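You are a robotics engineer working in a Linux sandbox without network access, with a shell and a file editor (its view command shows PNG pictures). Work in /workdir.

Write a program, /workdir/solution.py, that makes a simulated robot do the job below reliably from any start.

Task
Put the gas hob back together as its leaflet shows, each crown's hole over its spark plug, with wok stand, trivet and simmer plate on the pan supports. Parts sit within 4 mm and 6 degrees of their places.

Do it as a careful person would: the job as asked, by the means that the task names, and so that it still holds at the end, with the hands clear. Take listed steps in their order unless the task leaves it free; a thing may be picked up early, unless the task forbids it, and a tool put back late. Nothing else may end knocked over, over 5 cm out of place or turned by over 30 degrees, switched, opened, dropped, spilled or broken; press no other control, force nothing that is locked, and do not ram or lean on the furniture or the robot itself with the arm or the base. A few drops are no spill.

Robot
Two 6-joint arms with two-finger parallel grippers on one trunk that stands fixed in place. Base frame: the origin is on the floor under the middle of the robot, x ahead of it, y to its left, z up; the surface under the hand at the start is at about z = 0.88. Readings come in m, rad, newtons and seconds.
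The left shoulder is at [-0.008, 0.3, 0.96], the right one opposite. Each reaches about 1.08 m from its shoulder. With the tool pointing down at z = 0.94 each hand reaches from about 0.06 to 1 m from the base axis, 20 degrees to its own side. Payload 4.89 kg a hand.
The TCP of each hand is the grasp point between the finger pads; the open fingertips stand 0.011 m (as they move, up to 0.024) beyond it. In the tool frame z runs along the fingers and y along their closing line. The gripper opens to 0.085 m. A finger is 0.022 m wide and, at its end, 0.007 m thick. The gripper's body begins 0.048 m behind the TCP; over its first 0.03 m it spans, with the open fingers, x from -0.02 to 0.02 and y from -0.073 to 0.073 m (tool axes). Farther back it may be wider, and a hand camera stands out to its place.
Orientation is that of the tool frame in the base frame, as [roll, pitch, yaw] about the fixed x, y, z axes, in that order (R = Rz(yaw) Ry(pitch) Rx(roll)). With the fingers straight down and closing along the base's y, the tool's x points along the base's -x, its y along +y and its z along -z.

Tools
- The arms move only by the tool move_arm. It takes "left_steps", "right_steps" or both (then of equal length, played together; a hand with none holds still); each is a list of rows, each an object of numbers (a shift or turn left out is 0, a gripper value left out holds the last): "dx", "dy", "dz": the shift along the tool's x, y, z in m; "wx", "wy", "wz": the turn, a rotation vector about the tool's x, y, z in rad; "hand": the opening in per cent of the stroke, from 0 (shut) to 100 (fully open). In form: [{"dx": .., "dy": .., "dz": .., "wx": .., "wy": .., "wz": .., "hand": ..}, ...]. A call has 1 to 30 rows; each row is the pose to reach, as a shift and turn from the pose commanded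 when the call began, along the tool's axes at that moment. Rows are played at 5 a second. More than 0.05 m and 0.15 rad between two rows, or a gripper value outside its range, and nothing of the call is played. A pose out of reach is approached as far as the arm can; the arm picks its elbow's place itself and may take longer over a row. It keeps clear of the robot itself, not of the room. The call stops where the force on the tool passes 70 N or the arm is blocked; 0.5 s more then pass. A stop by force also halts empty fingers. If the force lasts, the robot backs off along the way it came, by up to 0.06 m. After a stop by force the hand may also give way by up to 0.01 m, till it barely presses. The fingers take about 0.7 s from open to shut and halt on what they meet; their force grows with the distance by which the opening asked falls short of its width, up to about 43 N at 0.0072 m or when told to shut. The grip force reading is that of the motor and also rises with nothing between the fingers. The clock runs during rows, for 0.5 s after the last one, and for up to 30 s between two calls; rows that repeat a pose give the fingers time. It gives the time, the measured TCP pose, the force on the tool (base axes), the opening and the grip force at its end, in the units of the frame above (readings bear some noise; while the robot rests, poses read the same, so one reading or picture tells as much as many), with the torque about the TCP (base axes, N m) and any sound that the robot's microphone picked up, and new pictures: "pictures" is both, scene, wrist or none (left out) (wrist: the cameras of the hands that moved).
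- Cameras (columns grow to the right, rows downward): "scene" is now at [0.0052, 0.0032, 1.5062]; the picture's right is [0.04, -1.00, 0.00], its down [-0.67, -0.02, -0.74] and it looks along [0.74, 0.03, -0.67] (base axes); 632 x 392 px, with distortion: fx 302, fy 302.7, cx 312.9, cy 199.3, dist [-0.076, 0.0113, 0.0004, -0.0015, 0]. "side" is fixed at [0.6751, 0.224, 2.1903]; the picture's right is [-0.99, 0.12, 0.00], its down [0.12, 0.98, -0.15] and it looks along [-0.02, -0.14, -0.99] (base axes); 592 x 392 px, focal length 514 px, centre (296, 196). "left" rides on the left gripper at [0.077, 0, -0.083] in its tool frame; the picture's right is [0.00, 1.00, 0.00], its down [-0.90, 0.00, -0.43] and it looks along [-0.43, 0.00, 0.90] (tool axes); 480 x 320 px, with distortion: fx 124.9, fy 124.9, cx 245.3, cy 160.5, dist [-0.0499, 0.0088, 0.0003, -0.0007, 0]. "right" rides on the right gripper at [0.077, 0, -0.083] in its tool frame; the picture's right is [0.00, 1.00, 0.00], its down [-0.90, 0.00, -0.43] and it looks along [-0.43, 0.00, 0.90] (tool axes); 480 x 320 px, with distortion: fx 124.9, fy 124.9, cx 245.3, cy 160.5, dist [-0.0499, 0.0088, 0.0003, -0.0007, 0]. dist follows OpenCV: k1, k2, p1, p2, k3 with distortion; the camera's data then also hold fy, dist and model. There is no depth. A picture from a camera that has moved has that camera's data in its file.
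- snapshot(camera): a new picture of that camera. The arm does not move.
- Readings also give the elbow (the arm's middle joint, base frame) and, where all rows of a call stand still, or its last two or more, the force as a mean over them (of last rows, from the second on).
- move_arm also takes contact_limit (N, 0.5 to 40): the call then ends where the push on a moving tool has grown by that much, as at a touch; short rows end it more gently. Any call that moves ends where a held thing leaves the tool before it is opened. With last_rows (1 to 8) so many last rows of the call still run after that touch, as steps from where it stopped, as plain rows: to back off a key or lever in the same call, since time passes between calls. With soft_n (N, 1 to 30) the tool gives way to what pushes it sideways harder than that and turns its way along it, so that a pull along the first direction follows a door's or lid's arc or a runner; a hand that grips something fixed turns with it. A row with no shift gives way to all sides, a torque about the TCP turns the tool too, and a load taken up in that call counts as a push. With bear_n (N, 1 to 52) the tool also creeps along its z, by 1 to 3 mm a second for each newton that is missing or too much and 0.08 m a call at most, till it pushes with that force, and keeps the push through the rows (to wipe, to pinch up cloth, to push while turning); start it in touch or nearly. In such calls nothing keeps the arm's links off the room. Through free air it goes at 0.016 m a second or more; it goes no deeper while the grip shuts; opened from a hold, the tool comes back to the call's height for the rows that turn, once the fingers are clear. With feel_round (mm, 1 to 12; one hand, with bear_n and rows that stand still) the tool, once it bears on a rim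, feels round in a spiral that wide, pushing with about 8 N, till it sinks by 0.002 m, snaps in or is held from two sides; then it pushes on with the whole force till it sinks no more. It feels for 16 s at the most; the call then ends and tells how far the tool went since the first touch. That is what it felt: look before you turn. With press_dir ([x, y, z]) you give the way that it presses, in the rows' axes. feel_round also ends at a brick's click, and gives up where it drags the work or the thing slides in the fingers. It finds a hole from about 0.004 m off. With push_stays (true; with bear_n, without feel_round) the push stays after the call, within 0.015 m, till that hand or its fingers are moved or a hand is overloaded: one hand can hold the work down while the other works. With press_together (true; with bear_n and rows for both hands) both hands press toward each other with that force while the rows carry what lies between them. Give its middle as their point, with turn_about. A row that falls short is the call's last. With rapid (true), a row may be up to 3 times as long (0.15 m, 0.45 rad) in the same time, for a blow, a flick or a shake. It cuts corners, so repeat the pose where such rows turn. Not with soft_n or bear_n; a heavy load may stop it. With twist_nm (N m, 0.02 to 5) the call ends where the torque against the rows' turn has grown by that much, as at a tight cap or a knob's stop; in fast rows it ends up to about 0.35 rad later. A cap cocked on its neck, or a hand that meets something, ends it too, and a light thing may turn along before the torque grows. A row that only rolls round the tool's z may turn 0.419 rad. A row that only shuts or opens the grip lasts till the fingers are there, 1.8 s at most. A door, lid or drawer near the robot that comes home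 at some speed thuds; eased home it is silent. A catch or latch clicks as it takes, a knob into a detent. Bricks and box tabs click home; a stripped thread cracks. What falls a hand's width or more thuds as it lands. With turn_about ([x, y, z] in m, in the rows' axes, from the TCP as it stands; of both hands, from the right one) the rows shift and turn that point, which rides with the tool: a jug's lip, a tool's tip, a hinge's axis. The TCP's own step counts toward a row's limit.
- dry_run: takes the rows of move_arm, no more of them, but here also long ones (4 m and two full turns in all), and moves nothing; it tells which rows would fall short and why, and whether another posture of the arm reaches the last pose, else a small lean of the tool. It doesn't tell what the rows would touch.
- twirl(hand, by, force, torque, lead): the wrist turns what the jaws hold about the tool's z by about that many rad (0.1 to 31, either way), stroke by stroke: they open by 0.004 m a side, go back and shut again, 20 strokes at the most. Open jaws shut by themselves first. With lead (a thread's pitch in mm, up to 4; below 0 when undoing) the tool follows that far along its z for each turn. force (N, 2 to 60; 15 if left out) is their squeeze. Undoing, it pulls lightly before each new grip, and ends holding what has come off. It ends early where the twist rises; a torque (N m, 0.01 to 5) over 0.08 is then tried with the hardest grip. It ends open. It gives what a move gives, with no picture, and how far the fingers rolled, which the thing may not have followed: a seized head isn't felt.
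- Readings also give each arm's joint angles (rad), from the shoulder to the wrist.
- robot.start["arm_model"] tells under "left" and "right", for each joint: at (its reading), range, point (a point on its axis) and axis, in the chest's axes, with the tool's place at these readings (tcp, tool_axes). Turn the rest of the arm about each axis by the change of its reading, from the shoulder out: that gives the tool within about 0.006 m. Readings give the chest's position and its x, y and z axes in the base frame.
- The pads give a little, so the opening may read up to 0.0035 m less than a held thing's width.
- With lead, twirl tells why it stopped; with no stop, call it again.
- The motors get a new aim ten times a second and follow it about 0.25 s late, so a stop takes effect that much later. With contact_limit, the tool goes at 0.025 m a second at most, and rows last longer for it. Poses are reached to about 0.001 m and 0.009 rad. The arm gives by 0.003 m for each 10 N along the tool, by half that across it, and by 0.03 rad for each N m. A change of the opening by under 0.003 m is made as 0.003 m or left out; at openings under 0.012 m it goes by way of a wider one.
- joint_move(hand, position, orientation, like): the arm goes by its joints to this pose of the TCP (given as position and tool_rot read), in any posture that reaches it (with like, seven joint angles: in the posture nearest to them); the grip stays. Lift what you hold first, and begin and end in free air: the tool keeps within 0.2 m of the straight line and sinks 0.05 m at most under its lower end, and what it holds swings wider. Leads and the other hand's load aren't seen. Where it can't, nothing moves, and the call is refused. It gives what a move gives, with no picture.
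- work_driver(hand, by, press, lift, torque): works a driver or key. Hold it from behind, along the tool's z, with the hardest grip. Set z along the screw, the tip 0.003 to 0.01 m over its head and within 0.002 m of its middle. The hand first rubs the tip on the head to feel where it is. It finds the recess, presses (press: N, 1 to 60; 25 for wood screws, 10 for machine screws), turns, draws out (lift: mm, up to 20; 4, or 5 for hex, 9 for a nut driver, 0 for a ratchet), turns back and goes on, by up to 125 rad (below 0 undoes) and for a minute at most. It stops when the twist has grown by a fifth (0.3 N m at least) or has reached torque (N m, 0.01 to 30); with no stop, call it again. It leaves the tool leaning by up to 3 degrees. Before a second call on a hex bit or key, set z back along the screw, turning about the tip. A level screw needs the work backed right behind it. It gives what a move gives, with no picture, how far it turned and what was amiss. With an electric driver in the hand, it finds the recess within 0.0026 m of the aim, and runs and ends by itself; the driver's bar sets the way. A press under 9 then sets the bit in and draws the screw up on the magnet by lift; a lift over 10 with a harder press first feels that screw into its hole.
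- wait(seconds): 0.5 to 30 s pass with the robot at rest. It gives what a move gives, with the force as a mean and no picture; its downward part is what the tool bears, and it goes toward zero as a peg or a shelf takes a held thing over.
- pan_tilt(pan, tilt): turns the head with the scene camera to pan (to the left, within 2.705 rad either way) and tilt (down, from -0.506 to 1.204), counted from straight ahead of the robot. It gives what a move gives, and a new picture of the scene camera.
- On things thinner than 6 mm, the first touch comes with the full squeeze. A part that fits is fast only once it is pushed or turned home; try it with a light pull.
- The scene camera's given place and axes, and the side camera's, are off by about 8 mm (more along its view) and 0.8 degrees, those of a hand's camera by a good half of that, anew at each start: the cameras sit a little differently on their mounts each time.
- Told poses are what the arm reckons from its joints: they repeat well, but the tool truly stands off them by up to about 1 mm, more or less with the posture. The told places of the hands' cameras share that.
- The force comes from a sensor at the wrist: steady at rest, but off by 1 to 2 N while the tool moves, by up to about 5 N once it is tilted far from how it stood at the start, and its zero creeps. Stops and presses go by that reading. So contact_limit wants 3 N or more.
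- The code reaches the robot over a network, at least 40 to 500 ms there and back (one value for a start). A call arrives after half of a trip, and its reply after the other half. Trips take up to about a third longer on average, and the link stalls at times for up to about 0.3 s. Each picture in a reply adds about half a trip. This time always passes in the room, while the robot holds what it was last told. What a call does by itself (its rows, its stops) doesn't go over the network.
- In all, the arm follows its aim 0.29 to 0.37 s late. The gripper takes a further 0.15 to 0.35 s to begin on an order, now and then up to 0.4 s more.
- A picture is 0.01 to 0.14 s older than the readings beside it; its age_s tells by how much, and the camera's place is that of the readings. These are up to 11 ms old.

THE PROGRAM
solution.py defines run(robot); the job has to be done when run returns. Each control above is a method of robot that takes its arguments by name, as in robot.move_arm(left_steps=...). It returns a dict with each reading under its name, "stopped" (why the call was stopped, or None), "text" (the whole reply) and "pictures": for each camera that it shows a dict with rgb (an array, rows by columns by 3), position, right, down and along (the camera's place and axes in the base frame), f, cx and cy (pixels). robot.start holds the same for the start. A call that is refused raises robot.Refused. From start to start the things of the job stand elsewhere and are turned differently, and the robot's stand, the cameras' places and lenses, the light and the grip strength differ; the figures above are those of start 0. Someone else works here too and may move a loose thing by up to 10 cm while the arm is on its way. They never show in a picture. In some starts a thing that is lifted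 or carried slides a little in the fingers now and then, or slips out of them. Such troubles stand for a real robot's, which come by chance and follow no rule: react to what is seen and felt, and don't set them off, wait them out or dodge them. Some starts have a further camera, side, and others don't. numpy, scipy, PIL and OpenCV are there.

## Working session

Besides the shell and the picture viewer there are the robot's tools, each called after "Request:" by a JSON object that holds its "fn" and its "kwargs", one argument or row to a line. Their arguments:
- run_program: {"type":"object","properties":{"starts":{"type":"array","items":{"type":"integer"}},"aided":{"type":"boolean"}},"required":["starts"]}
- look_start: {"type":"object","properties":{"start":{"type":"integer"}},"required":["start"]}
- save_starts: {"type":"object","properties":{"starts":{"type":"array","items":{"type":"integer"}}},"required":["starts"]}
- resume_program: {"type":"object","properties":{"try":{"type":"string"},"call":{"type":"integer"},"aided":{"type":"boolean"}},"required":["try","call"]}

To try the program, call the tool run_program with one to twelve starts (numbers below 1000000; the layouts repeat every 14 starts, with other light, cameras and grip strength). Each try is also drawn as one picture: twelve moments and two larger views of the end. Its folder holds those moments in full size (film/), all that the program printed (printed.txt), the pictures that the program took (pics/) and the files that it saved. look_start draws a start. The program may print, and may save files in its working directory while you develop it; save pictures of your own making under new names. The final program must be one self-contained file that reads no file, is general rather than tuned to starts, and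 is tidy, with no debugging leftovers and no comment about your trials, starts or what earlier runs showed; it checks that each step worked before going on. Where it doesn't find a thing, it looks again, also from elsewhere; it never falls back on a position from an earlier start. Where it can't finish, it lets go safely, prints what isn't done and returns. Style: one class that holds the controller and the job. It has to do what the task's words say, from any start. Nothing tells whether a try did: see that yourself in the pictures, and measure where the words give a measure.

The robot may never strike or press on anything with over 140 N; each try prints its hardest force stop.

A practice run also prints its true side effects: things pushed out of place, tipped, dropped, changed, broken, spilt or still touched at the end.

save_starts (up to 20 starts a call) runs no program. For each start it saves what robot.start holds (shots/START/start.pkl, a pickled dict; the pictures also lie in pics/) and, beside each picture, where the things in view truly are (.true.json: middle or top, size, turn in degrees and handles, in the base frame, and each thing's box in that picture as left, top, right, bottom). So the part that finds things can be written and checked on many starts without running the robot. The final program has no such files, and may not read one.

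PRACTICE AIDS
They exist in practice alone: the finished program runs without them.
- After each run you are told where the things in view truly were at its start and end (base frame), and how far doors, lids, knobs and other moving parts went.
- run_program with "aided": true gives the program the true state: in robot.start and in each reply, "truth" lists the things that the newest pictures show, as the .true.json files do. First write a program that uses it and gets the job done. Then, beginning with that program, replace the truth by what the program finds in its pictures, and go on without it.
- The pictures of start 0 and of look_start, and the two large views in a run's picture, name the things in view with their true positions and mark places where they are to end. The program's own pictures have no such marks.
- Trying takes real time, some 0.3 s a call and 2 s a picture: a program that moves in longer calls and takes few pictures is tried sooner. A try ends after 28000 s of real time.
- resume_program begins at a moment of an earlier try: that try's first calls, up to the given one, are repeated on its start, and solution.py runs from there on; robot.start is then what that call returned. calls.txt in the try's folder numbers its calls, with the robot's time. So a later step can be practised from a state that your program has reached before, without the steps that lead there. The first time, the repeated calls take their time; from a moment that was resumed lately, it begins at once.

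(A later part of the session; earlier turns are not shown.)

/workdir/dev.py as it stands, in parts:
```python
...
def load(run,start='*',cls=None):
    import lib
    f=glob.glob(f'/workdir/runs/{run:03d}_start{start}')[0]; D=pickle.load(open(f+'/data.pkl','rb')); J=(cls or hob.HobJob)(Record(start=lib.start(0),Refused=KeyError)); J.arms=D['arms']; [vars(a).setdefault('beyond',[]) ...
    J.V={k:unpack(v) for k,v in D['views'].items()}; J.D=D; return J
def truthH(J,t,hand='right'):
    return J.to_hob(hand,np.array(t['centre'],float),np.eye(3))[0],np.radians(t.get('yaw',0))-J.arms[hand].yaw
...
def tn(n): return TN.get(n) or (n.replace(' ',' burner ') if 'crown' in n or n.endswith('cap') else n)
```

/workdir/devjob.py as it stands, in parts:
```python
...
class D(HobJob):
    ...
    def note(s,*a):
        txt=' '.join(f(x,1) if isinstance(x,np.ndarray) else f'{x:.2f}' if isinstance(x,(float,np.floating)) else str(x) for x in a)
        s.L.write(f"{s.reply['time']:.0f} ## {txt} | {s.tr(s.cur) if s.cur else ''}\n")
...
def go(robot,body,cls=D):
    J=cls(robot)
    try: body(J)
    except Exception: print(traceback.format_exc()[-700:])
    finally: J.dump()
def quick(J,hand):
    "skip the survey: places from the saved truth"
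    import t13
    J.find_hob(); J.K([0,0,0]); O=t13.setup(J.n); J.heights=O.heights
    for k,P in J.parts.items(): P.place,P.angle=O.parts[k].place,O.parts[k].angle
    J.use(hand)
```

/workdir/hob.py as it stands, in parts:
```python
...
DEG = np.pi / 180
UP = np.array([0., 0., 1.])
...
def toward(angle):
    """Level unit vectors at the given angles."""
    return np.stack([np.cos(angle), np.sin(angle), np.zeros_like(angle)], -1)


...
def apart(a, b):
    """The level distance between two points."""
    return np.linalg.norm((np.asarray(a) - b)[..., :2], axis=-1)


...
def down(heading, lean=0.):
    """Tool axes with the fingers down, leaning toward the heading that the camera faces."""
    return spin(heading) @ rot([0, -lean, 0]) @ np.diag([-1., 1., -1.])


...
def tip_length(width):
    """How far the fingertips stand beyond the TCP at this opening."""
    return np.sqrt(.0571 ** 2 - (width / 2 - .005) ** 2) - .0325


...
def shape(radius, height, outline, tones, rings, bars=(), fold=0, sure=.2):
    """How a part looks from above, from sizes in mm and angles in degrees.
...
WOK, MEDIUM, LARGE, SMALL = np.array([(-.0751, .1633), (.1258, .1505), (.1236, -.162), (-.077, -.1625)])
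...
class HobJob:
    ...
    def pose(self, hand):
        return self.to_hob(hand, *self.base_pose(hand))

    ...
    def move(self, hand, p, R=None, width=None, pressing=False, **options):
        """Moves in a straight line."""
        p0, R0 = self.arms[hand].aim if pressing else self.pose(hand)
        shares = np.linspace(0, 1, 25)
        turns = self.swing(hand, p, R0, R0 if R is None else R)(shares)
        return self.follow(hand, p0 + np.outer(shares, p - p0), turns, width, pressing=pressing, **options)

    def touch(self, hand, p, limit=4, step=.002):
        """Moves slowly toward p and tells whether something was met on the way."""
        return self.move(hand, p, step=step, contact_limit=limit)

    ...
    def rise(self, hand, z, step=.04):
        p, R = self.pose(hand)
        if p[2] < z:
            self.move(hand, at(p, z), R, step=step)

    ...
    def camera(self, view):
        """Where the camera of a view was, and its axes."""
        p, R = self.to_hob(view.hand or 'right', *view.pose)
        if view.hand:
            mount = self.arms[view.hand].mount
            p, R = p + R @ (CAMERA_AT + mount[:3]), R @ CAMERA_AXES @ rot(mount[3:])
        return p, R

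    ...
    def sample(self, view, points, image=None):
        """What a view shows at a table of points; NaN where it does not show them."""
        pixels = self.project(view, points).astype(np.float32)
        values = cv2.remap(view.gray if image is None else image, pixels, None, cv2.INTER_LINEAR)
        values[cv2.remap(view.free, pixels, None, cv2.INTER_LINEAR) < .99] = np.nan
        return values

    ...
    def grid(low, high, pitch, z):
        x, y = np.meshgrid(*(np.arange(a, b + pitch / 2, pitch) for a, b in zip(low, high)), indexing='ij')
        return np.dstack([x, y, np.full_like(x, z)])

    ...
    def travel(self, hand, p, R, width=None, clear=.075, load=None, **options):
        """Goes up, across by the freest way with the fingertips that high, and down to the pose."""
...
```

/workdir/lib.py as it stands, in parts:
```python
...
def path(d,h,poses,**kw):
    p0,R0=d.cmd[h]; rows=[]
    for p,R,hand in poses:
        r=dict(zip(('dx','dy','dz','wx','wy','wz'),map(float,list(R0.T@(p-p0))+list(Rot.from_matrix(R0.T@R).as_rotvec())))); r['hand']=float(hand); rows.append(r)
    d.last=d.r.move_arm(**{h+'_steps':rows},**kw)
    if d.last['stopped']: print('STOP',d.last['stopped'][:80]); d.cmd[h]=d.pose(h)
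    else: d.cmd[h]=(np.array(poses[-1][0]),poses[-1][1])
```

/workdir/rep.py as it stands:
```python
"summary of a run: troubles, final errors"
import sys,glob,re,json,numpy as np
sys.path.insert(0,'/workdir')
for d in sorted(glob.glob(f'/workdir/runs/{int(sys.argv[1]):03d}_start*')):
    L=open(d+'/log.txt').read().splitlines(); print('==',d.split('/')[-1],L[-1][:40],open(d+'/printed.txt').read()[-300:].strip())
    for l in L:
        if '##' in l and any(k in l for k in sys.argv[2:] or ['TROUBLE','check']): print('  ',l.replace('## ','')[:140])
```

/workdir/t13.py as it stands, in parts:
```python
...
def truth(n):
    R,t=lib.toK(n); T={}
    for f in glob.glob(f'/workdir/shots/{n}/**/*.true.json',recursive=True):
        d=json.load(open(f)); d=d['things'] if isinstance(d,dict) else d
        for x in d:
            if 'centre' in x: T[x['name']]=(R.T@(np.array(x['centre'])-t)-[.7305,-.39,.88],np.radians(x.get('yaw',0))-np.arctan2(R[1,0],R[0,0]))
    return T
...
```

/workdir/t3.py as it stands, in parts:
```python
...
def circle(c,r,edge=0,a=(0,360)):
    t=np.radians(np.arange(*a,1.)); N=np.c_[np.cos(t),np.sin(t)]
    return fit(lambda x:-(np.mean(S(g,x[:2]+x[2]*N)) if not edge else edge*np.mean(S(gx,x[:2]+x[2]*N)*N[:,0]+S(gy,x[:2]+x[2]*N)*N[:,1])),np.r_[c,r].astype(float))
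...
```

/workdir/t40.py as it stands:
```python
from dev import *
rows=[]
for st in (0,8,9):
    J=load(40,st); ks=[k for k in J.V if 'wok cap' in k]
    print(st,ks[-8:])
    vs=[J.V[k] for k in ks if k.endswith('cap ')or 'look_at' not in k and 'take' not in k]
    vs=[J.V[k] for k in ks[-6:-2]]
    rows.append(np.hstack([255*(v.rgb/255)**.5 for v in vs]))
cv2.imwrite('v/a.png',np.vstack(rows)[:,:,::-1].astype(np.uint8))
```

```bash
cd /workdir
cat > t41.py <<'E'
from dev import *
J=load(40,0); out=[]
T=J.grid((-.3,-.33),(.3,.33),.0007,.008)
vs=[J.V[k] for k in J.V]
def best(vs):
    L=[];W=[]
    for v in vs:
        eye=J.camera(v)[0]; s=J.sample(v,T); d=np.linalg.norm(T-eye,axis=2); w=(eye[2]/d)**3/d; w[np.isnan(s)]=0; L.append(s); W.append(w)
    k=np.argmax(W,0); return np.take_along_axis(np.array(L),k[None],0)[0]
im=np.nan_to_num(best(vs)); im=(255*(im/255)**.5).astype(np.uint8); im=cv2.cvtColor(im,cv2.COLOR_GRAY2BGR)
for c in (WOK,MEDIUM,LARGE,SMALL):
    for r in np.arange(.02,.11,.01):
        for a in range(0,360,45):
            p=(c+r*toward(a*DEG)[:2]-[-.3,-.33])/.0007; cv2.circle(im,(int(p[1]),int(p[0])),2 if round(r*100)%5==0 else 1,(0,0,255),-1)
cv2.imwrite('v/a.png',im[::-1,::-1])
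E
python t41.py; python - <<'E'
import json;d=json.load(open('/workdir/shots/0/pics/000_side.true.json')) if __import__('os').path.exists('/workdir/shots/0/pics/000_side.true.json') else None
import glob;f=glob.glob('/workdir/shots/0/**/*side*.true.json',recursive=True)[0];d=json.load(open(f))
for t in (d if isinstance(d,list) else d.get('things',d)): print({k:v for k,v in t.items() if k!='box'} if isinstance(t,dict) else t)
E
```

```text
{'name': 'medium burner crown', 'centre': [0.909, 0.172, 0.889], 'size': [0.065, 0.065, 0.018], 'yaw': 86.0, 'tilt': 0, 'foot_top_z': [0.88, 0.898]}
{'name': 'medium burner cap', 'centre': [0.809, -0.062, 0.882], 'size': [0.074, 0.074, 0.005], 'yaw': -90.0, 'tilt': 0, 'foot_top_z': [0.88, 0.885]}
{'name': 'wok burner crown', 'centre': [0.665, 0.255, 0.891], 'size': [0.124, 0.124, 0.022], 'yaw': -98.0, 'tilt': 0, 'foot_top_z': [0.88, 0.902]}
{'name': 'wok centre cap', 'centre': [0.613, 0.06, 0.882], 'size': [0.046, 0.046, 0.005], 'yaw': -90.0, 'tilt': 0, 'foot_top_z': [0.88, 0.885]}
{'name': 'wok burner ring', 'centre': [0.615, -0.028, 0.883], 'size': [0.13, 0.13, 0.006], 'yaw': -90.0, 'tilt': 0, 'foot_top_z': [0.88, 0.886]}
{'name': 'large burner crown', 'centre': [0.795, 0.094, 0.889], 'size': [0.089, 0.089, 0.018], 'yaw': -153.0, 'tilt': 0, 'foot_top_z': [0.88, 0.898]}
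{'name': 'large burner cap', 'centre': [0.738, -0.013, 0.882], 'size': [0.099, 0.099, 0.005], 'yaw': -90.0, 'tilt': 0, 'foot_top_z': [0.88, 0.885]}
{'name': 'small burner crown', 'centre': [0.536, 0.148, 0.89], 'size': [0.047, 0.047, 0.02], 'yaw': -10.0, 'tilt': 0, 'foot_top_z': [0.88, 0.9]}
{'name': 'small burner cap', 'centre': [0.839, -0.002, 0.882], 'size': [0.054, 0.054, 0.005], 'yaw': -90.0, 'tilt': 0, 'foot_top_z': [0.88, 0.885]}
{'name': 'left pan support', 'centre': [1.031, -0.28, 1.077], 'size': [0.277, 0.402, 0.046], 'yaw': -89.0, 'tilt': 104, 'foot_top_z': [0.872, 1.281]}
{'name': 'right pan support', 'centre': [1.031, -0.56, 1.078], 'size': [0.277, 0.402, 0.046], 'yaw': -90.0, 'tilt': 104, 'foot_top_z': [0.875, 1.281]}
{'name': 'wok stand', 'centre': [0.4, 0.252, 0.901], 'size': [0.153, 0.153, 0.042], 'yaw': -77.0, 'tilt': 0, 'foot_top_z': [0.88, 0.922]}
{'name': 'brass trivet', 'centre': [0.454, 0.015, 0.888], 'size': [0.101, 0.101, 0.016], 'yaw': -93.0, 'tilt': 0, 'foot_top_z': [0.88, 0.896]}
{'name': 'simmer plate', 'centre': [0.364, 0.103, 0.89], 'size': [0.158, 0.158, 0.02], 'yaw': 133.0, 'tilt': 0, 'foot_top_z': [0.88, 0.899]}
```

View /workdir/v/a.png

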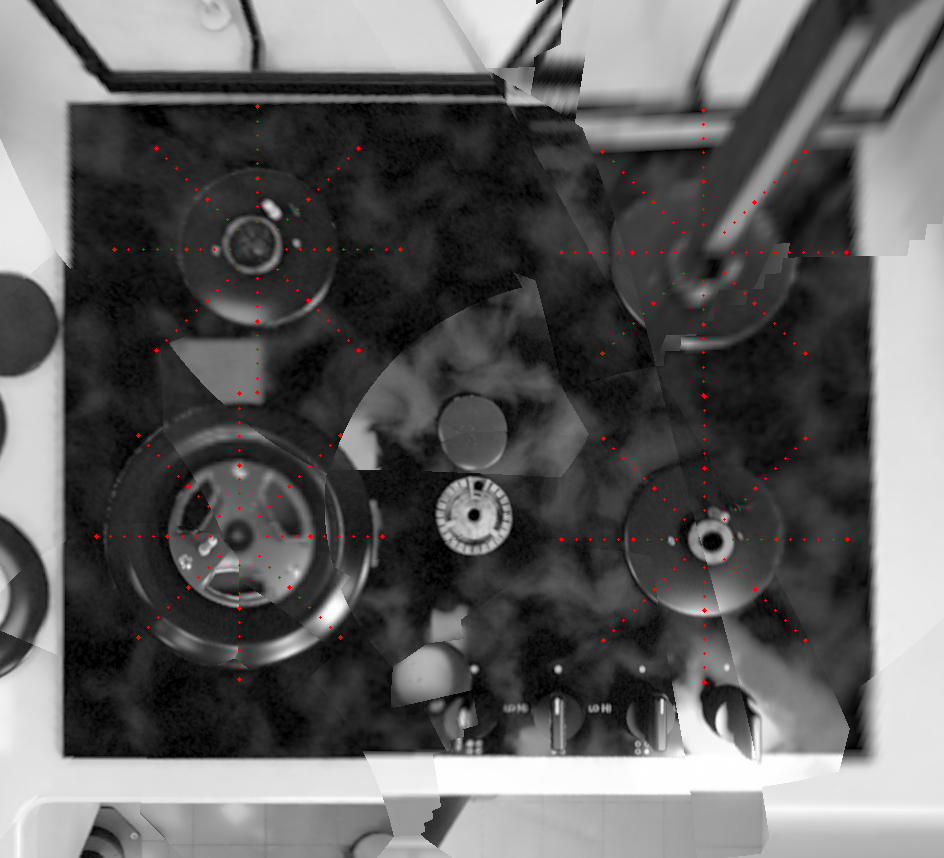

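```bash
cd /workdir && cat > solution.py <<'E'
import sys,os; sys.path.insert(0,'/workdir')
from devjob import *
def body(J):
    quick(J,'right'); h='right'
    def probe(c,rs,sign):
        out=[]
        J.travel(h,np.array([c[0],c[1]+sign*rs[0],.07]),down(0),0)
        for r in rs:
            p=np.array([c[0],c[1]+sign*r,tip_length(0)])
            J.move(h,p+.03*UP); J.touch(h,p,3,.003); out.append(f"{r*1e3:.0f}:{(J.pose(h)[0][2]-tip_length(0))*1e3:.1f}"); J.rise(h,.055)
        J.note('RES',np.array(c)*1e3,' '.join(out))
    probe(WOK,np.array([115,100,95,88,80,70,62,45,20,0])/1e3,-1)
    probe(MEDIUM,np.array([75,62,55,45,35,15])/1e3,1)
    probe(LARGE,np.array([85,72,65,55,45,35,15])/1e3,1)
    probe(SMALL,np.array([75,62,55,45,35,15])/1e3,1)
def run(robot): go(robot,body)
E
```

```text
(no output)
```

Request:
{"fn": "run_program", "kwargs": {
  "starts": [0],
  "aided": true
}}

```text
start 0: the program ran to its end; ended at 207 s after 105 calls; force stops 0; side effects: none; picture: runs/041_start0/film.png
truly, at the start (base frame, m): medium burner crown middle [0.909, 0.172, 0.889], turned 86.0 degrees; medium burner cap middle [0.809, -0.062, 0.882], turned -90.0 degrees; wok burner crown middle [0.665, 0.255, 0.891], turned -98.0 degrees; wok centre cap middle [0.613, 0.06, 0.882], turned -90.0 degrees; wok burner ring middle [0.615, -0.028, 0.883], turned -90.0 degrees; large burner crown middle [0.795, 0.094, 0.889], turned -153.0 degrees; large burner cap middle [0.738, -0.013, 0.882], turned -90.0 degrees; small burner crown middle [0.536, 0.148, 0.89], turned -10.0 degrees; small burner cap middle [0.839, -0.002, 0.882], turned -90.0 degrees; left pan support middle [1.031, -0.28, 1.077], turned -89.0 degrees; right pan support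 middle [1.031, -0.56, 1.078], turned -90.0 degrees; wok stand middle [0.4, 0.252, 0.901], turned -77.0 degrees; brass trivet middle [0.454, 0.015, 0.888], turned -93.0 degrees; simmer plate middle [0.364, 0.103, 0.89], turned 133.0 degrees
truly, at the end (base frame, m): medium burner crown middle [0.909, 0.172, 0.889], turned 86.0 degrees; medium burner cap middle [0.809, -0.062, 0.882], turned -90.0 degrees; wok burner crown middle [0.665, 0.255, 0.891], turned -98.0 degrees; wok centre cap middle [0.613, 0.06, 0.882], turned -90.0 degrees; wok burner ring middle [0.615, -0.028, 0.883], turned -90.0 degrees; large burner crown middle [0.795, 0.094, 0.889], turned -153.0 degrees; large burner cap middle [0.738, -0.013, 0.882], turned -90.0 degrees; small burner crown middle [0.536, 0.148, 0.89], turned -10.0 degrees; small burner cap middle [0.839, -0.002, 0.882], turned -90.0 degrees; left pan support middle [1.031, -0.28, 1.077], turned -89.0 degrees; right pan support middle [1.031, -0.56, 1.078], turned -90.0 degrees; wok stand middle [0.4, 0.252, 0.901], turned -77.0 degrees; brass trivet middle [0.454, 0.015, 0.888], turned -93.0 degrees; simmer plate middle [0.364, 0.103, 0.89], turned 133.0 degrees; small burner knob middle [0.533, -0.51, 0.896], turned to 0.0 degrees (shut 0.0, open 270.0); large burner knob middle [0.533, -0.57, 0.896], turned to 0.0 degrees (shut 0.0, open 270.0)
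truly, parts that move: medium burner knob turns from 0 (shut) to 270 (open) degrees: 0 at the start, 0 to 0 on the way, 0 at the end; wok burner knob turns from 0 (shut) to 270 (open) degrees: 0 at the start, 0 to 0 on the way, 0 at the end; top pan unit pan drawer slides from 0 (shut) to 475 (open) mm: 0 at the start, 0 to 0 on the way, 0 at the end; small burner knob turns from 0 (shut) to 270 (open) degrees: 0 at the start, 0 to 0 on the way, 0 at the end; large burner knob turns from 0 (shut) to 270 (open) degrees: 0 at the start, 0 to 0 on the way, 0 at the end
```

```bash
cd /workdir && python rep.py 41 RES; grep -h "## CARRY\|left the\|recover" runs/039_start*/log.txt | grep -v CARRY | cut -c1-170 | head -20
```

```text
== 041_start0 207 ## real 174.66 4.53 |  
   97 RES (-75.1 163.3) 115:5.0 100:4.9 95:6.2 88:9.7 80:13.6 70:13.6 62:10.4 45:15.9 20:26.6 0:15.9 | 
   132 RES (125.8 150.5) 75:5.1 62:5.1 55:8.9 45:8.9 35:8.9 15:16.1 | 
   172 RES (123.6 -162.0) 85:5.0 72:5.3 65:8.9 55:8.9 45:8.8 35:9.0 15:15.8 | 
   207 RES (-77.0 -162.5) 75:5.0 62:5.0 55:8.7 45:8.8 35:8.9 15:15.9 | 
235 r put/slip_off (124.1 -165.3 49.9) dz-11.5 w78.0 F(-2 -1 -0) (124.5 -161.0 23.0) y-22 t8 stopped in row 4 (right hand): the held thing left the tool; the commanded po
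407 r put/travel (-76.0 162.9 85.8) dz1.1 w40.5 F(-0 -1 -0) (-83.5 162.0 36.0) y-96 t6 stopped in row 11 (right hand): the held thing left the tool; the commanded pose is
407 ## TROUBLE stopped in row 11 (right hand): the held thing left the tool; the commanded pose is now the measured one | (-83.5 162.0 36.0) y-96 t6
409 r recover (-76.0 162.9 85.8) dz0.0 w48.0 F(-0 -0 -0) (-83.5 162.0 36.0) y-96 t6 
411 r recover/slip_off (-76.3 163.0 115.7) dz-0.1 w48.0 F(-0 -0 -0) (-83.5 162.0 36.0) y-96 t6 
513 r recover (-330.2 596.9 298.7) dz0.1 w85.2 F(-1 -1 -1) (-83.5 162.0 36.0) y-96 t6 
516 r recover/slip_off (-330.4 596.6 328.6) dz0.0 w85.2 F(0 -1 -0) (-83.5 162.0 36.0) y-96 t6 
518 r recover (-330.4 596.6 328.5) dz-0.1 w85.2 F(0 -1 -0) (-83.5 162.0 36.0) y-96 t6 
520 r recover/slip_off (-329.5 596.8 358.2) dz-0.4 w85.2 F(-1 -0 -0) (-83.5 162.0 36.0) y-96 t6 
522 r recover (-329.5 596.8 358.2) dz0.0 w85.2 F(-0 -0 -0) (-83.5 162.0 36.0) y-96 t6 
525 r recover/slip_off (-329.4 597.3 388.7) dz0.5 w85.2 F(-1 -0 -1) (-83.5 162.0 36.0) y-96 t6 
526 r recover (-329.4 597.3 388.8) dz0.1 w85.2 F(-1 -0 -1) (-83.5 162.0 36.0) y-96 t6 
529 r recover/slip_off (-329.7 597.1 418.8) dz0.1 w85.2 F(-0 -1 0) (-83.5 162.0 36.0) y-96 t6 
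531 r recover (-329.7 597.1 418.8) dz0.0 w85.2 F(-0 -0 0) (-83.5 162.0 36.0) y-96 t6 
534 r recover/slip_off (-329.8 597.0 448.6) dz-0.2 w85.2 F(-1 -1 -0) (-83.5 162.0 36.0) y-96 t6 
535 r recover (-329.8 597.0 448.6) dz0.0 w85.2 F(-1 -1 -0) (-83.5 162.0 36.0) y-96 t6 
538 r recover/slip_off (-330.4 596.2 473.5) dz-5.1 w85.2 F(-0 -1 -1) (-83.5 162.0 36.0) y-96 t6 
97 l put/travel (-78.8 622.4 95.7) dz12.3 w0.0 F(0 -0 0) (-74.5 685.0 11.0) y-90 t0 stopped in row 3 (left hand): the held thing left the tool; the commanded pose is now 
97 ## TROUBLE stopped in row 3 (left hand): the held thing left the tool; the commanded pose is now the measured one | (-74.5 685.0 11.0) y-90 t0
99 l recover (-78.8 622.6 95.7) dz0.0 w8.0 F(0 -0 0) (-74.5 685.0 11.0) y-90 t0 
```

```bash
cd /workdir
cat > t42.py <<'E'
from dev import *
ims=[]
for st in (0,2,3,9):
    J=load(39,st)
    for k,v in J.V.items():
        n=' '.join(k.split()[1:3])
        if ('cap' in n or 'ring' in n) and 'look_at' in k and tn(n) in v.truth:
            t=v.truth[tn(n)]; c,_=truthH(J,t,v.hand)
            if c[1]<.29:
                eye=J.camera(v)[0]
                if apart(eye,c)<.1 and (not ims or ims[-1][0]!=(st,n,tuple(np.round(c,3)))):
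                    print(st,k,np.round(c*1e3),t['tilt'],np.round(eye*1e3))
                    T=J.grid(c[:2]-.1,c[:2]+.1,.0008,c[2]); im=np.nan_to_num(J.sample(v,T,v.rgb))[:250,:250]
                    ims.append(((st,n,tuple(np.round(c,3))),255*(im/255)**.5))
ims=[i[1] for i in ims]; ims+=[0*ims[0]]*(-len(ims)%5)
cv2.imwrite('v/a.png',np.vstack([np.hstack(ims[i:i+5]) for i in range(0,len(ims),5)])[:,:,::-1].astype(np.uint8))
E
python t42.py
```

```text
0 046 medium cap sits/look_at [126. 149.  30.] 0 [129. 153. 159.]
0 050 wok ring sits/look_at [-75. 164.  37.] 1 [-74. 168. 176.]
0 056 small cap sits/look_at [ -77. -163.   28.] 0 [ -79. -168.  158.]
0 057 wok cap approach/locate/look_at [-83. 161.  36.] 6 [-73. 159. 136.]
2 057 medium cap sits/look_at [125. 152.  30.] 0 [123. 154. 167.]
2 062 wok ring sits/look_at [-75. 164.  37.] 1 [-70. 159. 184.]
2 068 small cap approach/locate/look_at [-96. 147.  42.] 1 [-84.  60. 144.]
2 072 wok ring approach/locate/look_at [-75. 164.  37.] 1 [-73. 170. 185.]
3 049 wok ring sits/look_at [-74. 163.  36.] 1 [-74. 171. 178.]
3 055 small cap sits/look_at [ -76. -163.   27.] 0 [ -71. -158.  160.]
3 057 wok ring approach/locate/look_at [-74. 163.  36.] 1 [-74. 171. 178.]
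3 093 medium cap approach/locate/look_at [102. 220.  10.] 4 [124. 158. 139.]
3 109 wok ring approach/locate/look_at [-74. 163.  36.] 1 [-78. 158. 179.]
3 125 medium cap approach/locate/look_at [102. 220.  10.] 4 [120. 146. 138.]
3 141 wok ring approach/locate/look_at [-74. 163.  36.] 1 [-75. 160. 180.]
3 157 medium cap approach/locate/look_at [102. 220.  10.] 4 [122. 148. 140.]
3 173 wok ring approach/locate/look_at [-74. 163.  36.] 1 [-74. 160. 180.]
3 189 medium cap approach/locate/look_at [102. 220.  10.] 4 [118. 144. 140.]
9 043 small cap sits/look_at [ -77. -163.   27.] 0 [ -77. -159.  154.]
9 047 wok ring sits/look_at [-77. 164.  35.] 0 [-76. 160. 173.]
9 048 medium cap approach/locate/look_at [117. 151.  30.] 3 [123. 147. 134.]
9 076 wok ring approach/locate/look_at [-77. 164.  35.] 0 [-75. 167. 174.]
9 104 medium cap approach/locate/look_at [117. 151.  30.] 3 [129. 149. 134.]
9 132 wok ring approach/locate/look_at [-77. 164.  35.] 0 [-75. 169. 173.]
9 160 medium cap approach/locate/look_at [117. 151.  30.] 3 [130. 150. 133.]
9 188 wok ring approach/locate/look_at [-77. 164.  35.] 0 [-74. 166. 173.]
9 216 medium cap approach/locate/look_at [117. 151.  30.] 3 [131. 150. 133.]
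9 244 wok ring approach/locate/look_at [-77. 164.  35.] 0 [-74. 166. 174.]
9 272 medium cap approach/locate/look_at [117. 151.  30.] 3 [130. 149. 133.]
9 300 wok ring approach/locate/look_at [-77. 164.  35.] 0 [-75. 167. 174.]
9 328 medium cap approach/locate/look_at [117. 151.  30.] 3 [129. 150. 134.]
```

View /workdir/v/a.png

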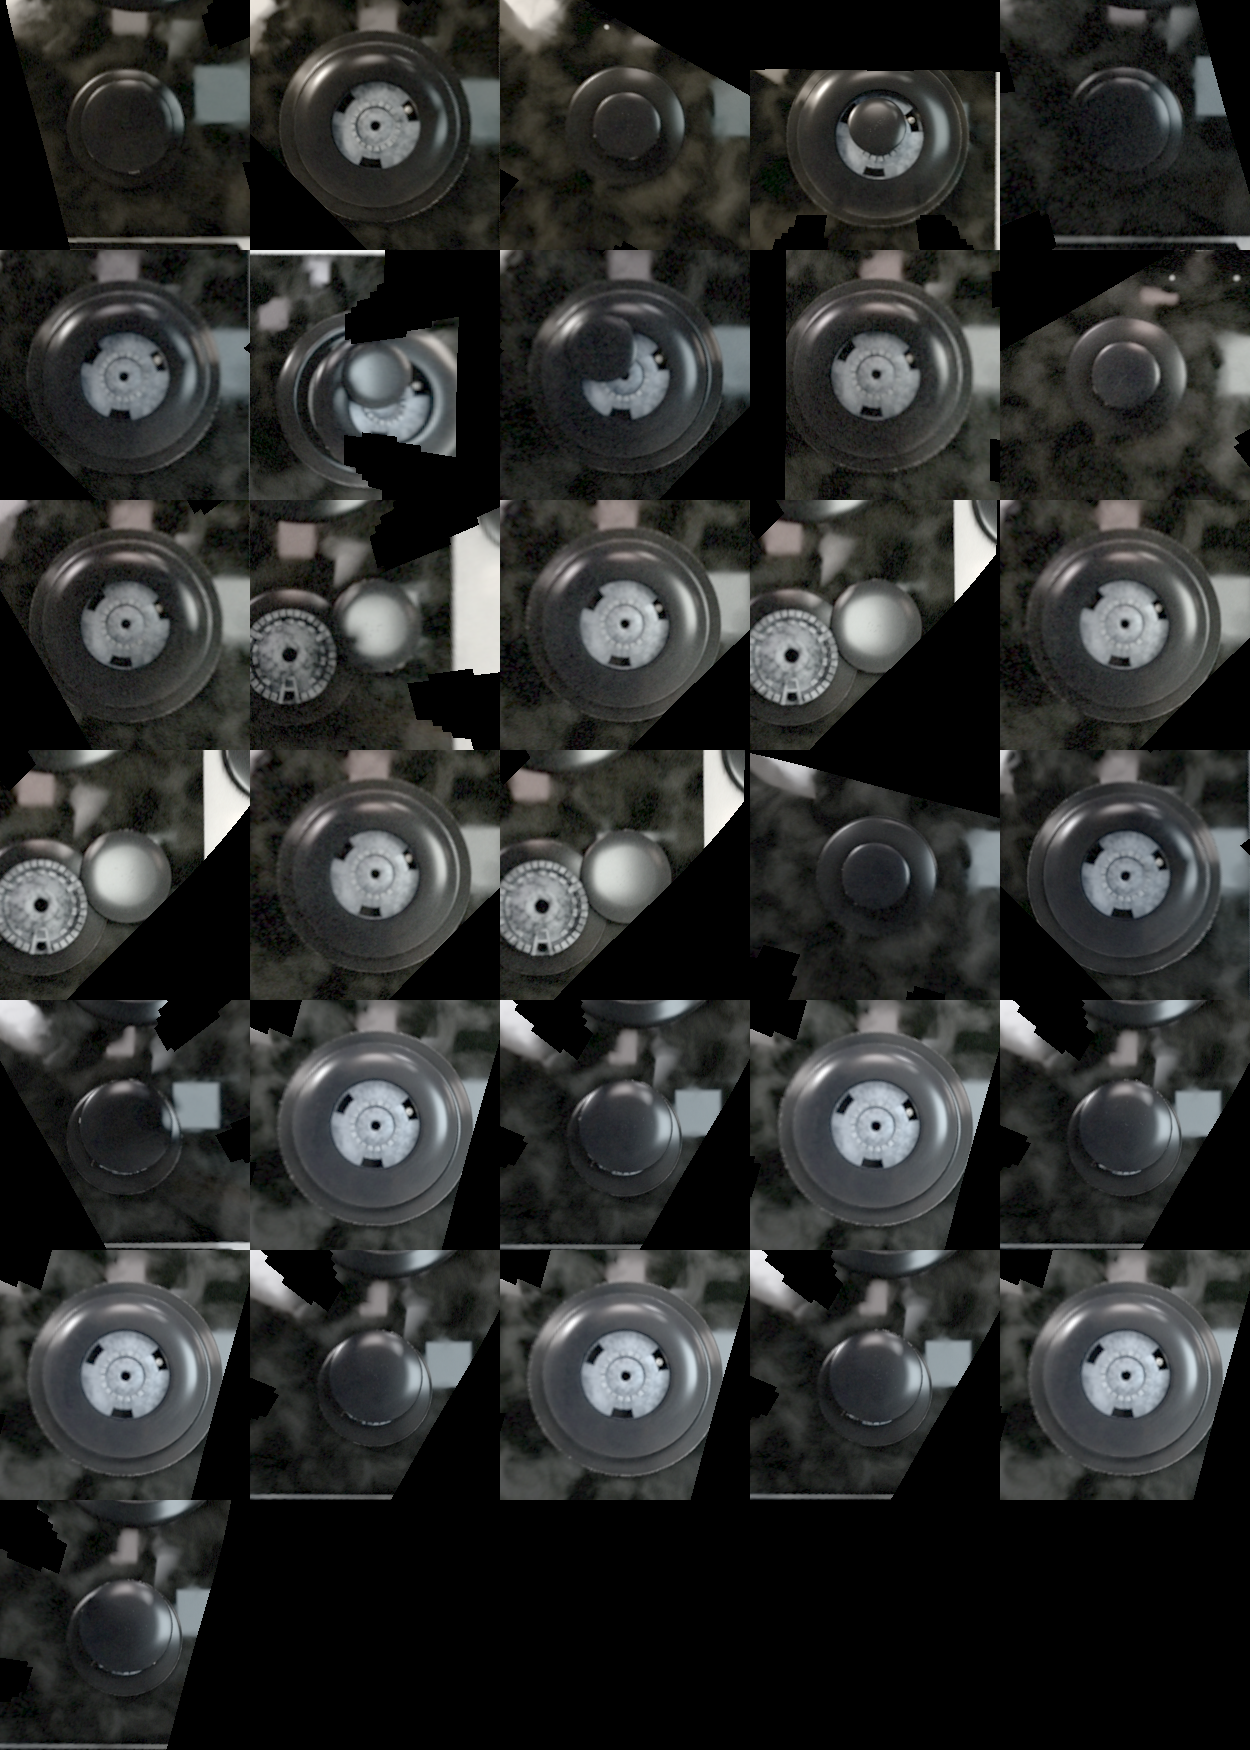

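```bash
cd /workdir && cat > t43.py <<'E'
from dev import *
a=np.load('leaf_top.npy'); print(a.shape,a.dtype)
J=load(38,9); ks=list(J.V); print(ks[-12:])
T=J.grid((-.23,-.32),(.26,.29),.0006,.045)
vs=[J.V[k] for k in ks if 'put' in k or 'sits' in k]
L=[];W=[]
for v in vs:
    eye=J.camera(v)[0]; s=J.sample(v,T); d=np.linalg.norm(T-eye,axis=2); w=(eye[2]/d)**3/d; w[np.isnan(s)]=0; L.append(s); W.append(w)
k=np.argmax(W,0); im=np.nan_to_num(np.take_along_axis(np.array(L),k[None],0)[0])
im=cv2.cvtColor((255*(im/255)**.5).astype(np.uint8),cv2.COLOR_GRAY2BGR)[::-1,::-1]
a=a if a.ndim==3 else np.dstack([a]*3); a=(a*(255/a.max())).astype(np.uint8); s=im.shape[0]/a.shape[0]
cv2.imwrite('v/a.png',cv2.resize(np.hstack([im,cv2.resize(a,None,fx=s,fy=s)[:im.shape[0]]]),None,fx=.75,fy=.75))
E
python t43.py; grep -n "seg\|bars" t16.py | head -12
```

```text
(1183, 1365, 3) float64
['014 wok stand approach/locate/look_at', '015 wok stand approach', '016 wok stand put', '017 wok stand sits/look_at', '018 trivet approach/locate/look_at', '019 trivet approach', '020 trivet put', '021 trivet sits/look_at', '022 simmer plate approach/locate/look_at', '023 simmer plate approach', '024 simmer plate put', '025 simmer plate sits/look_at']
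```

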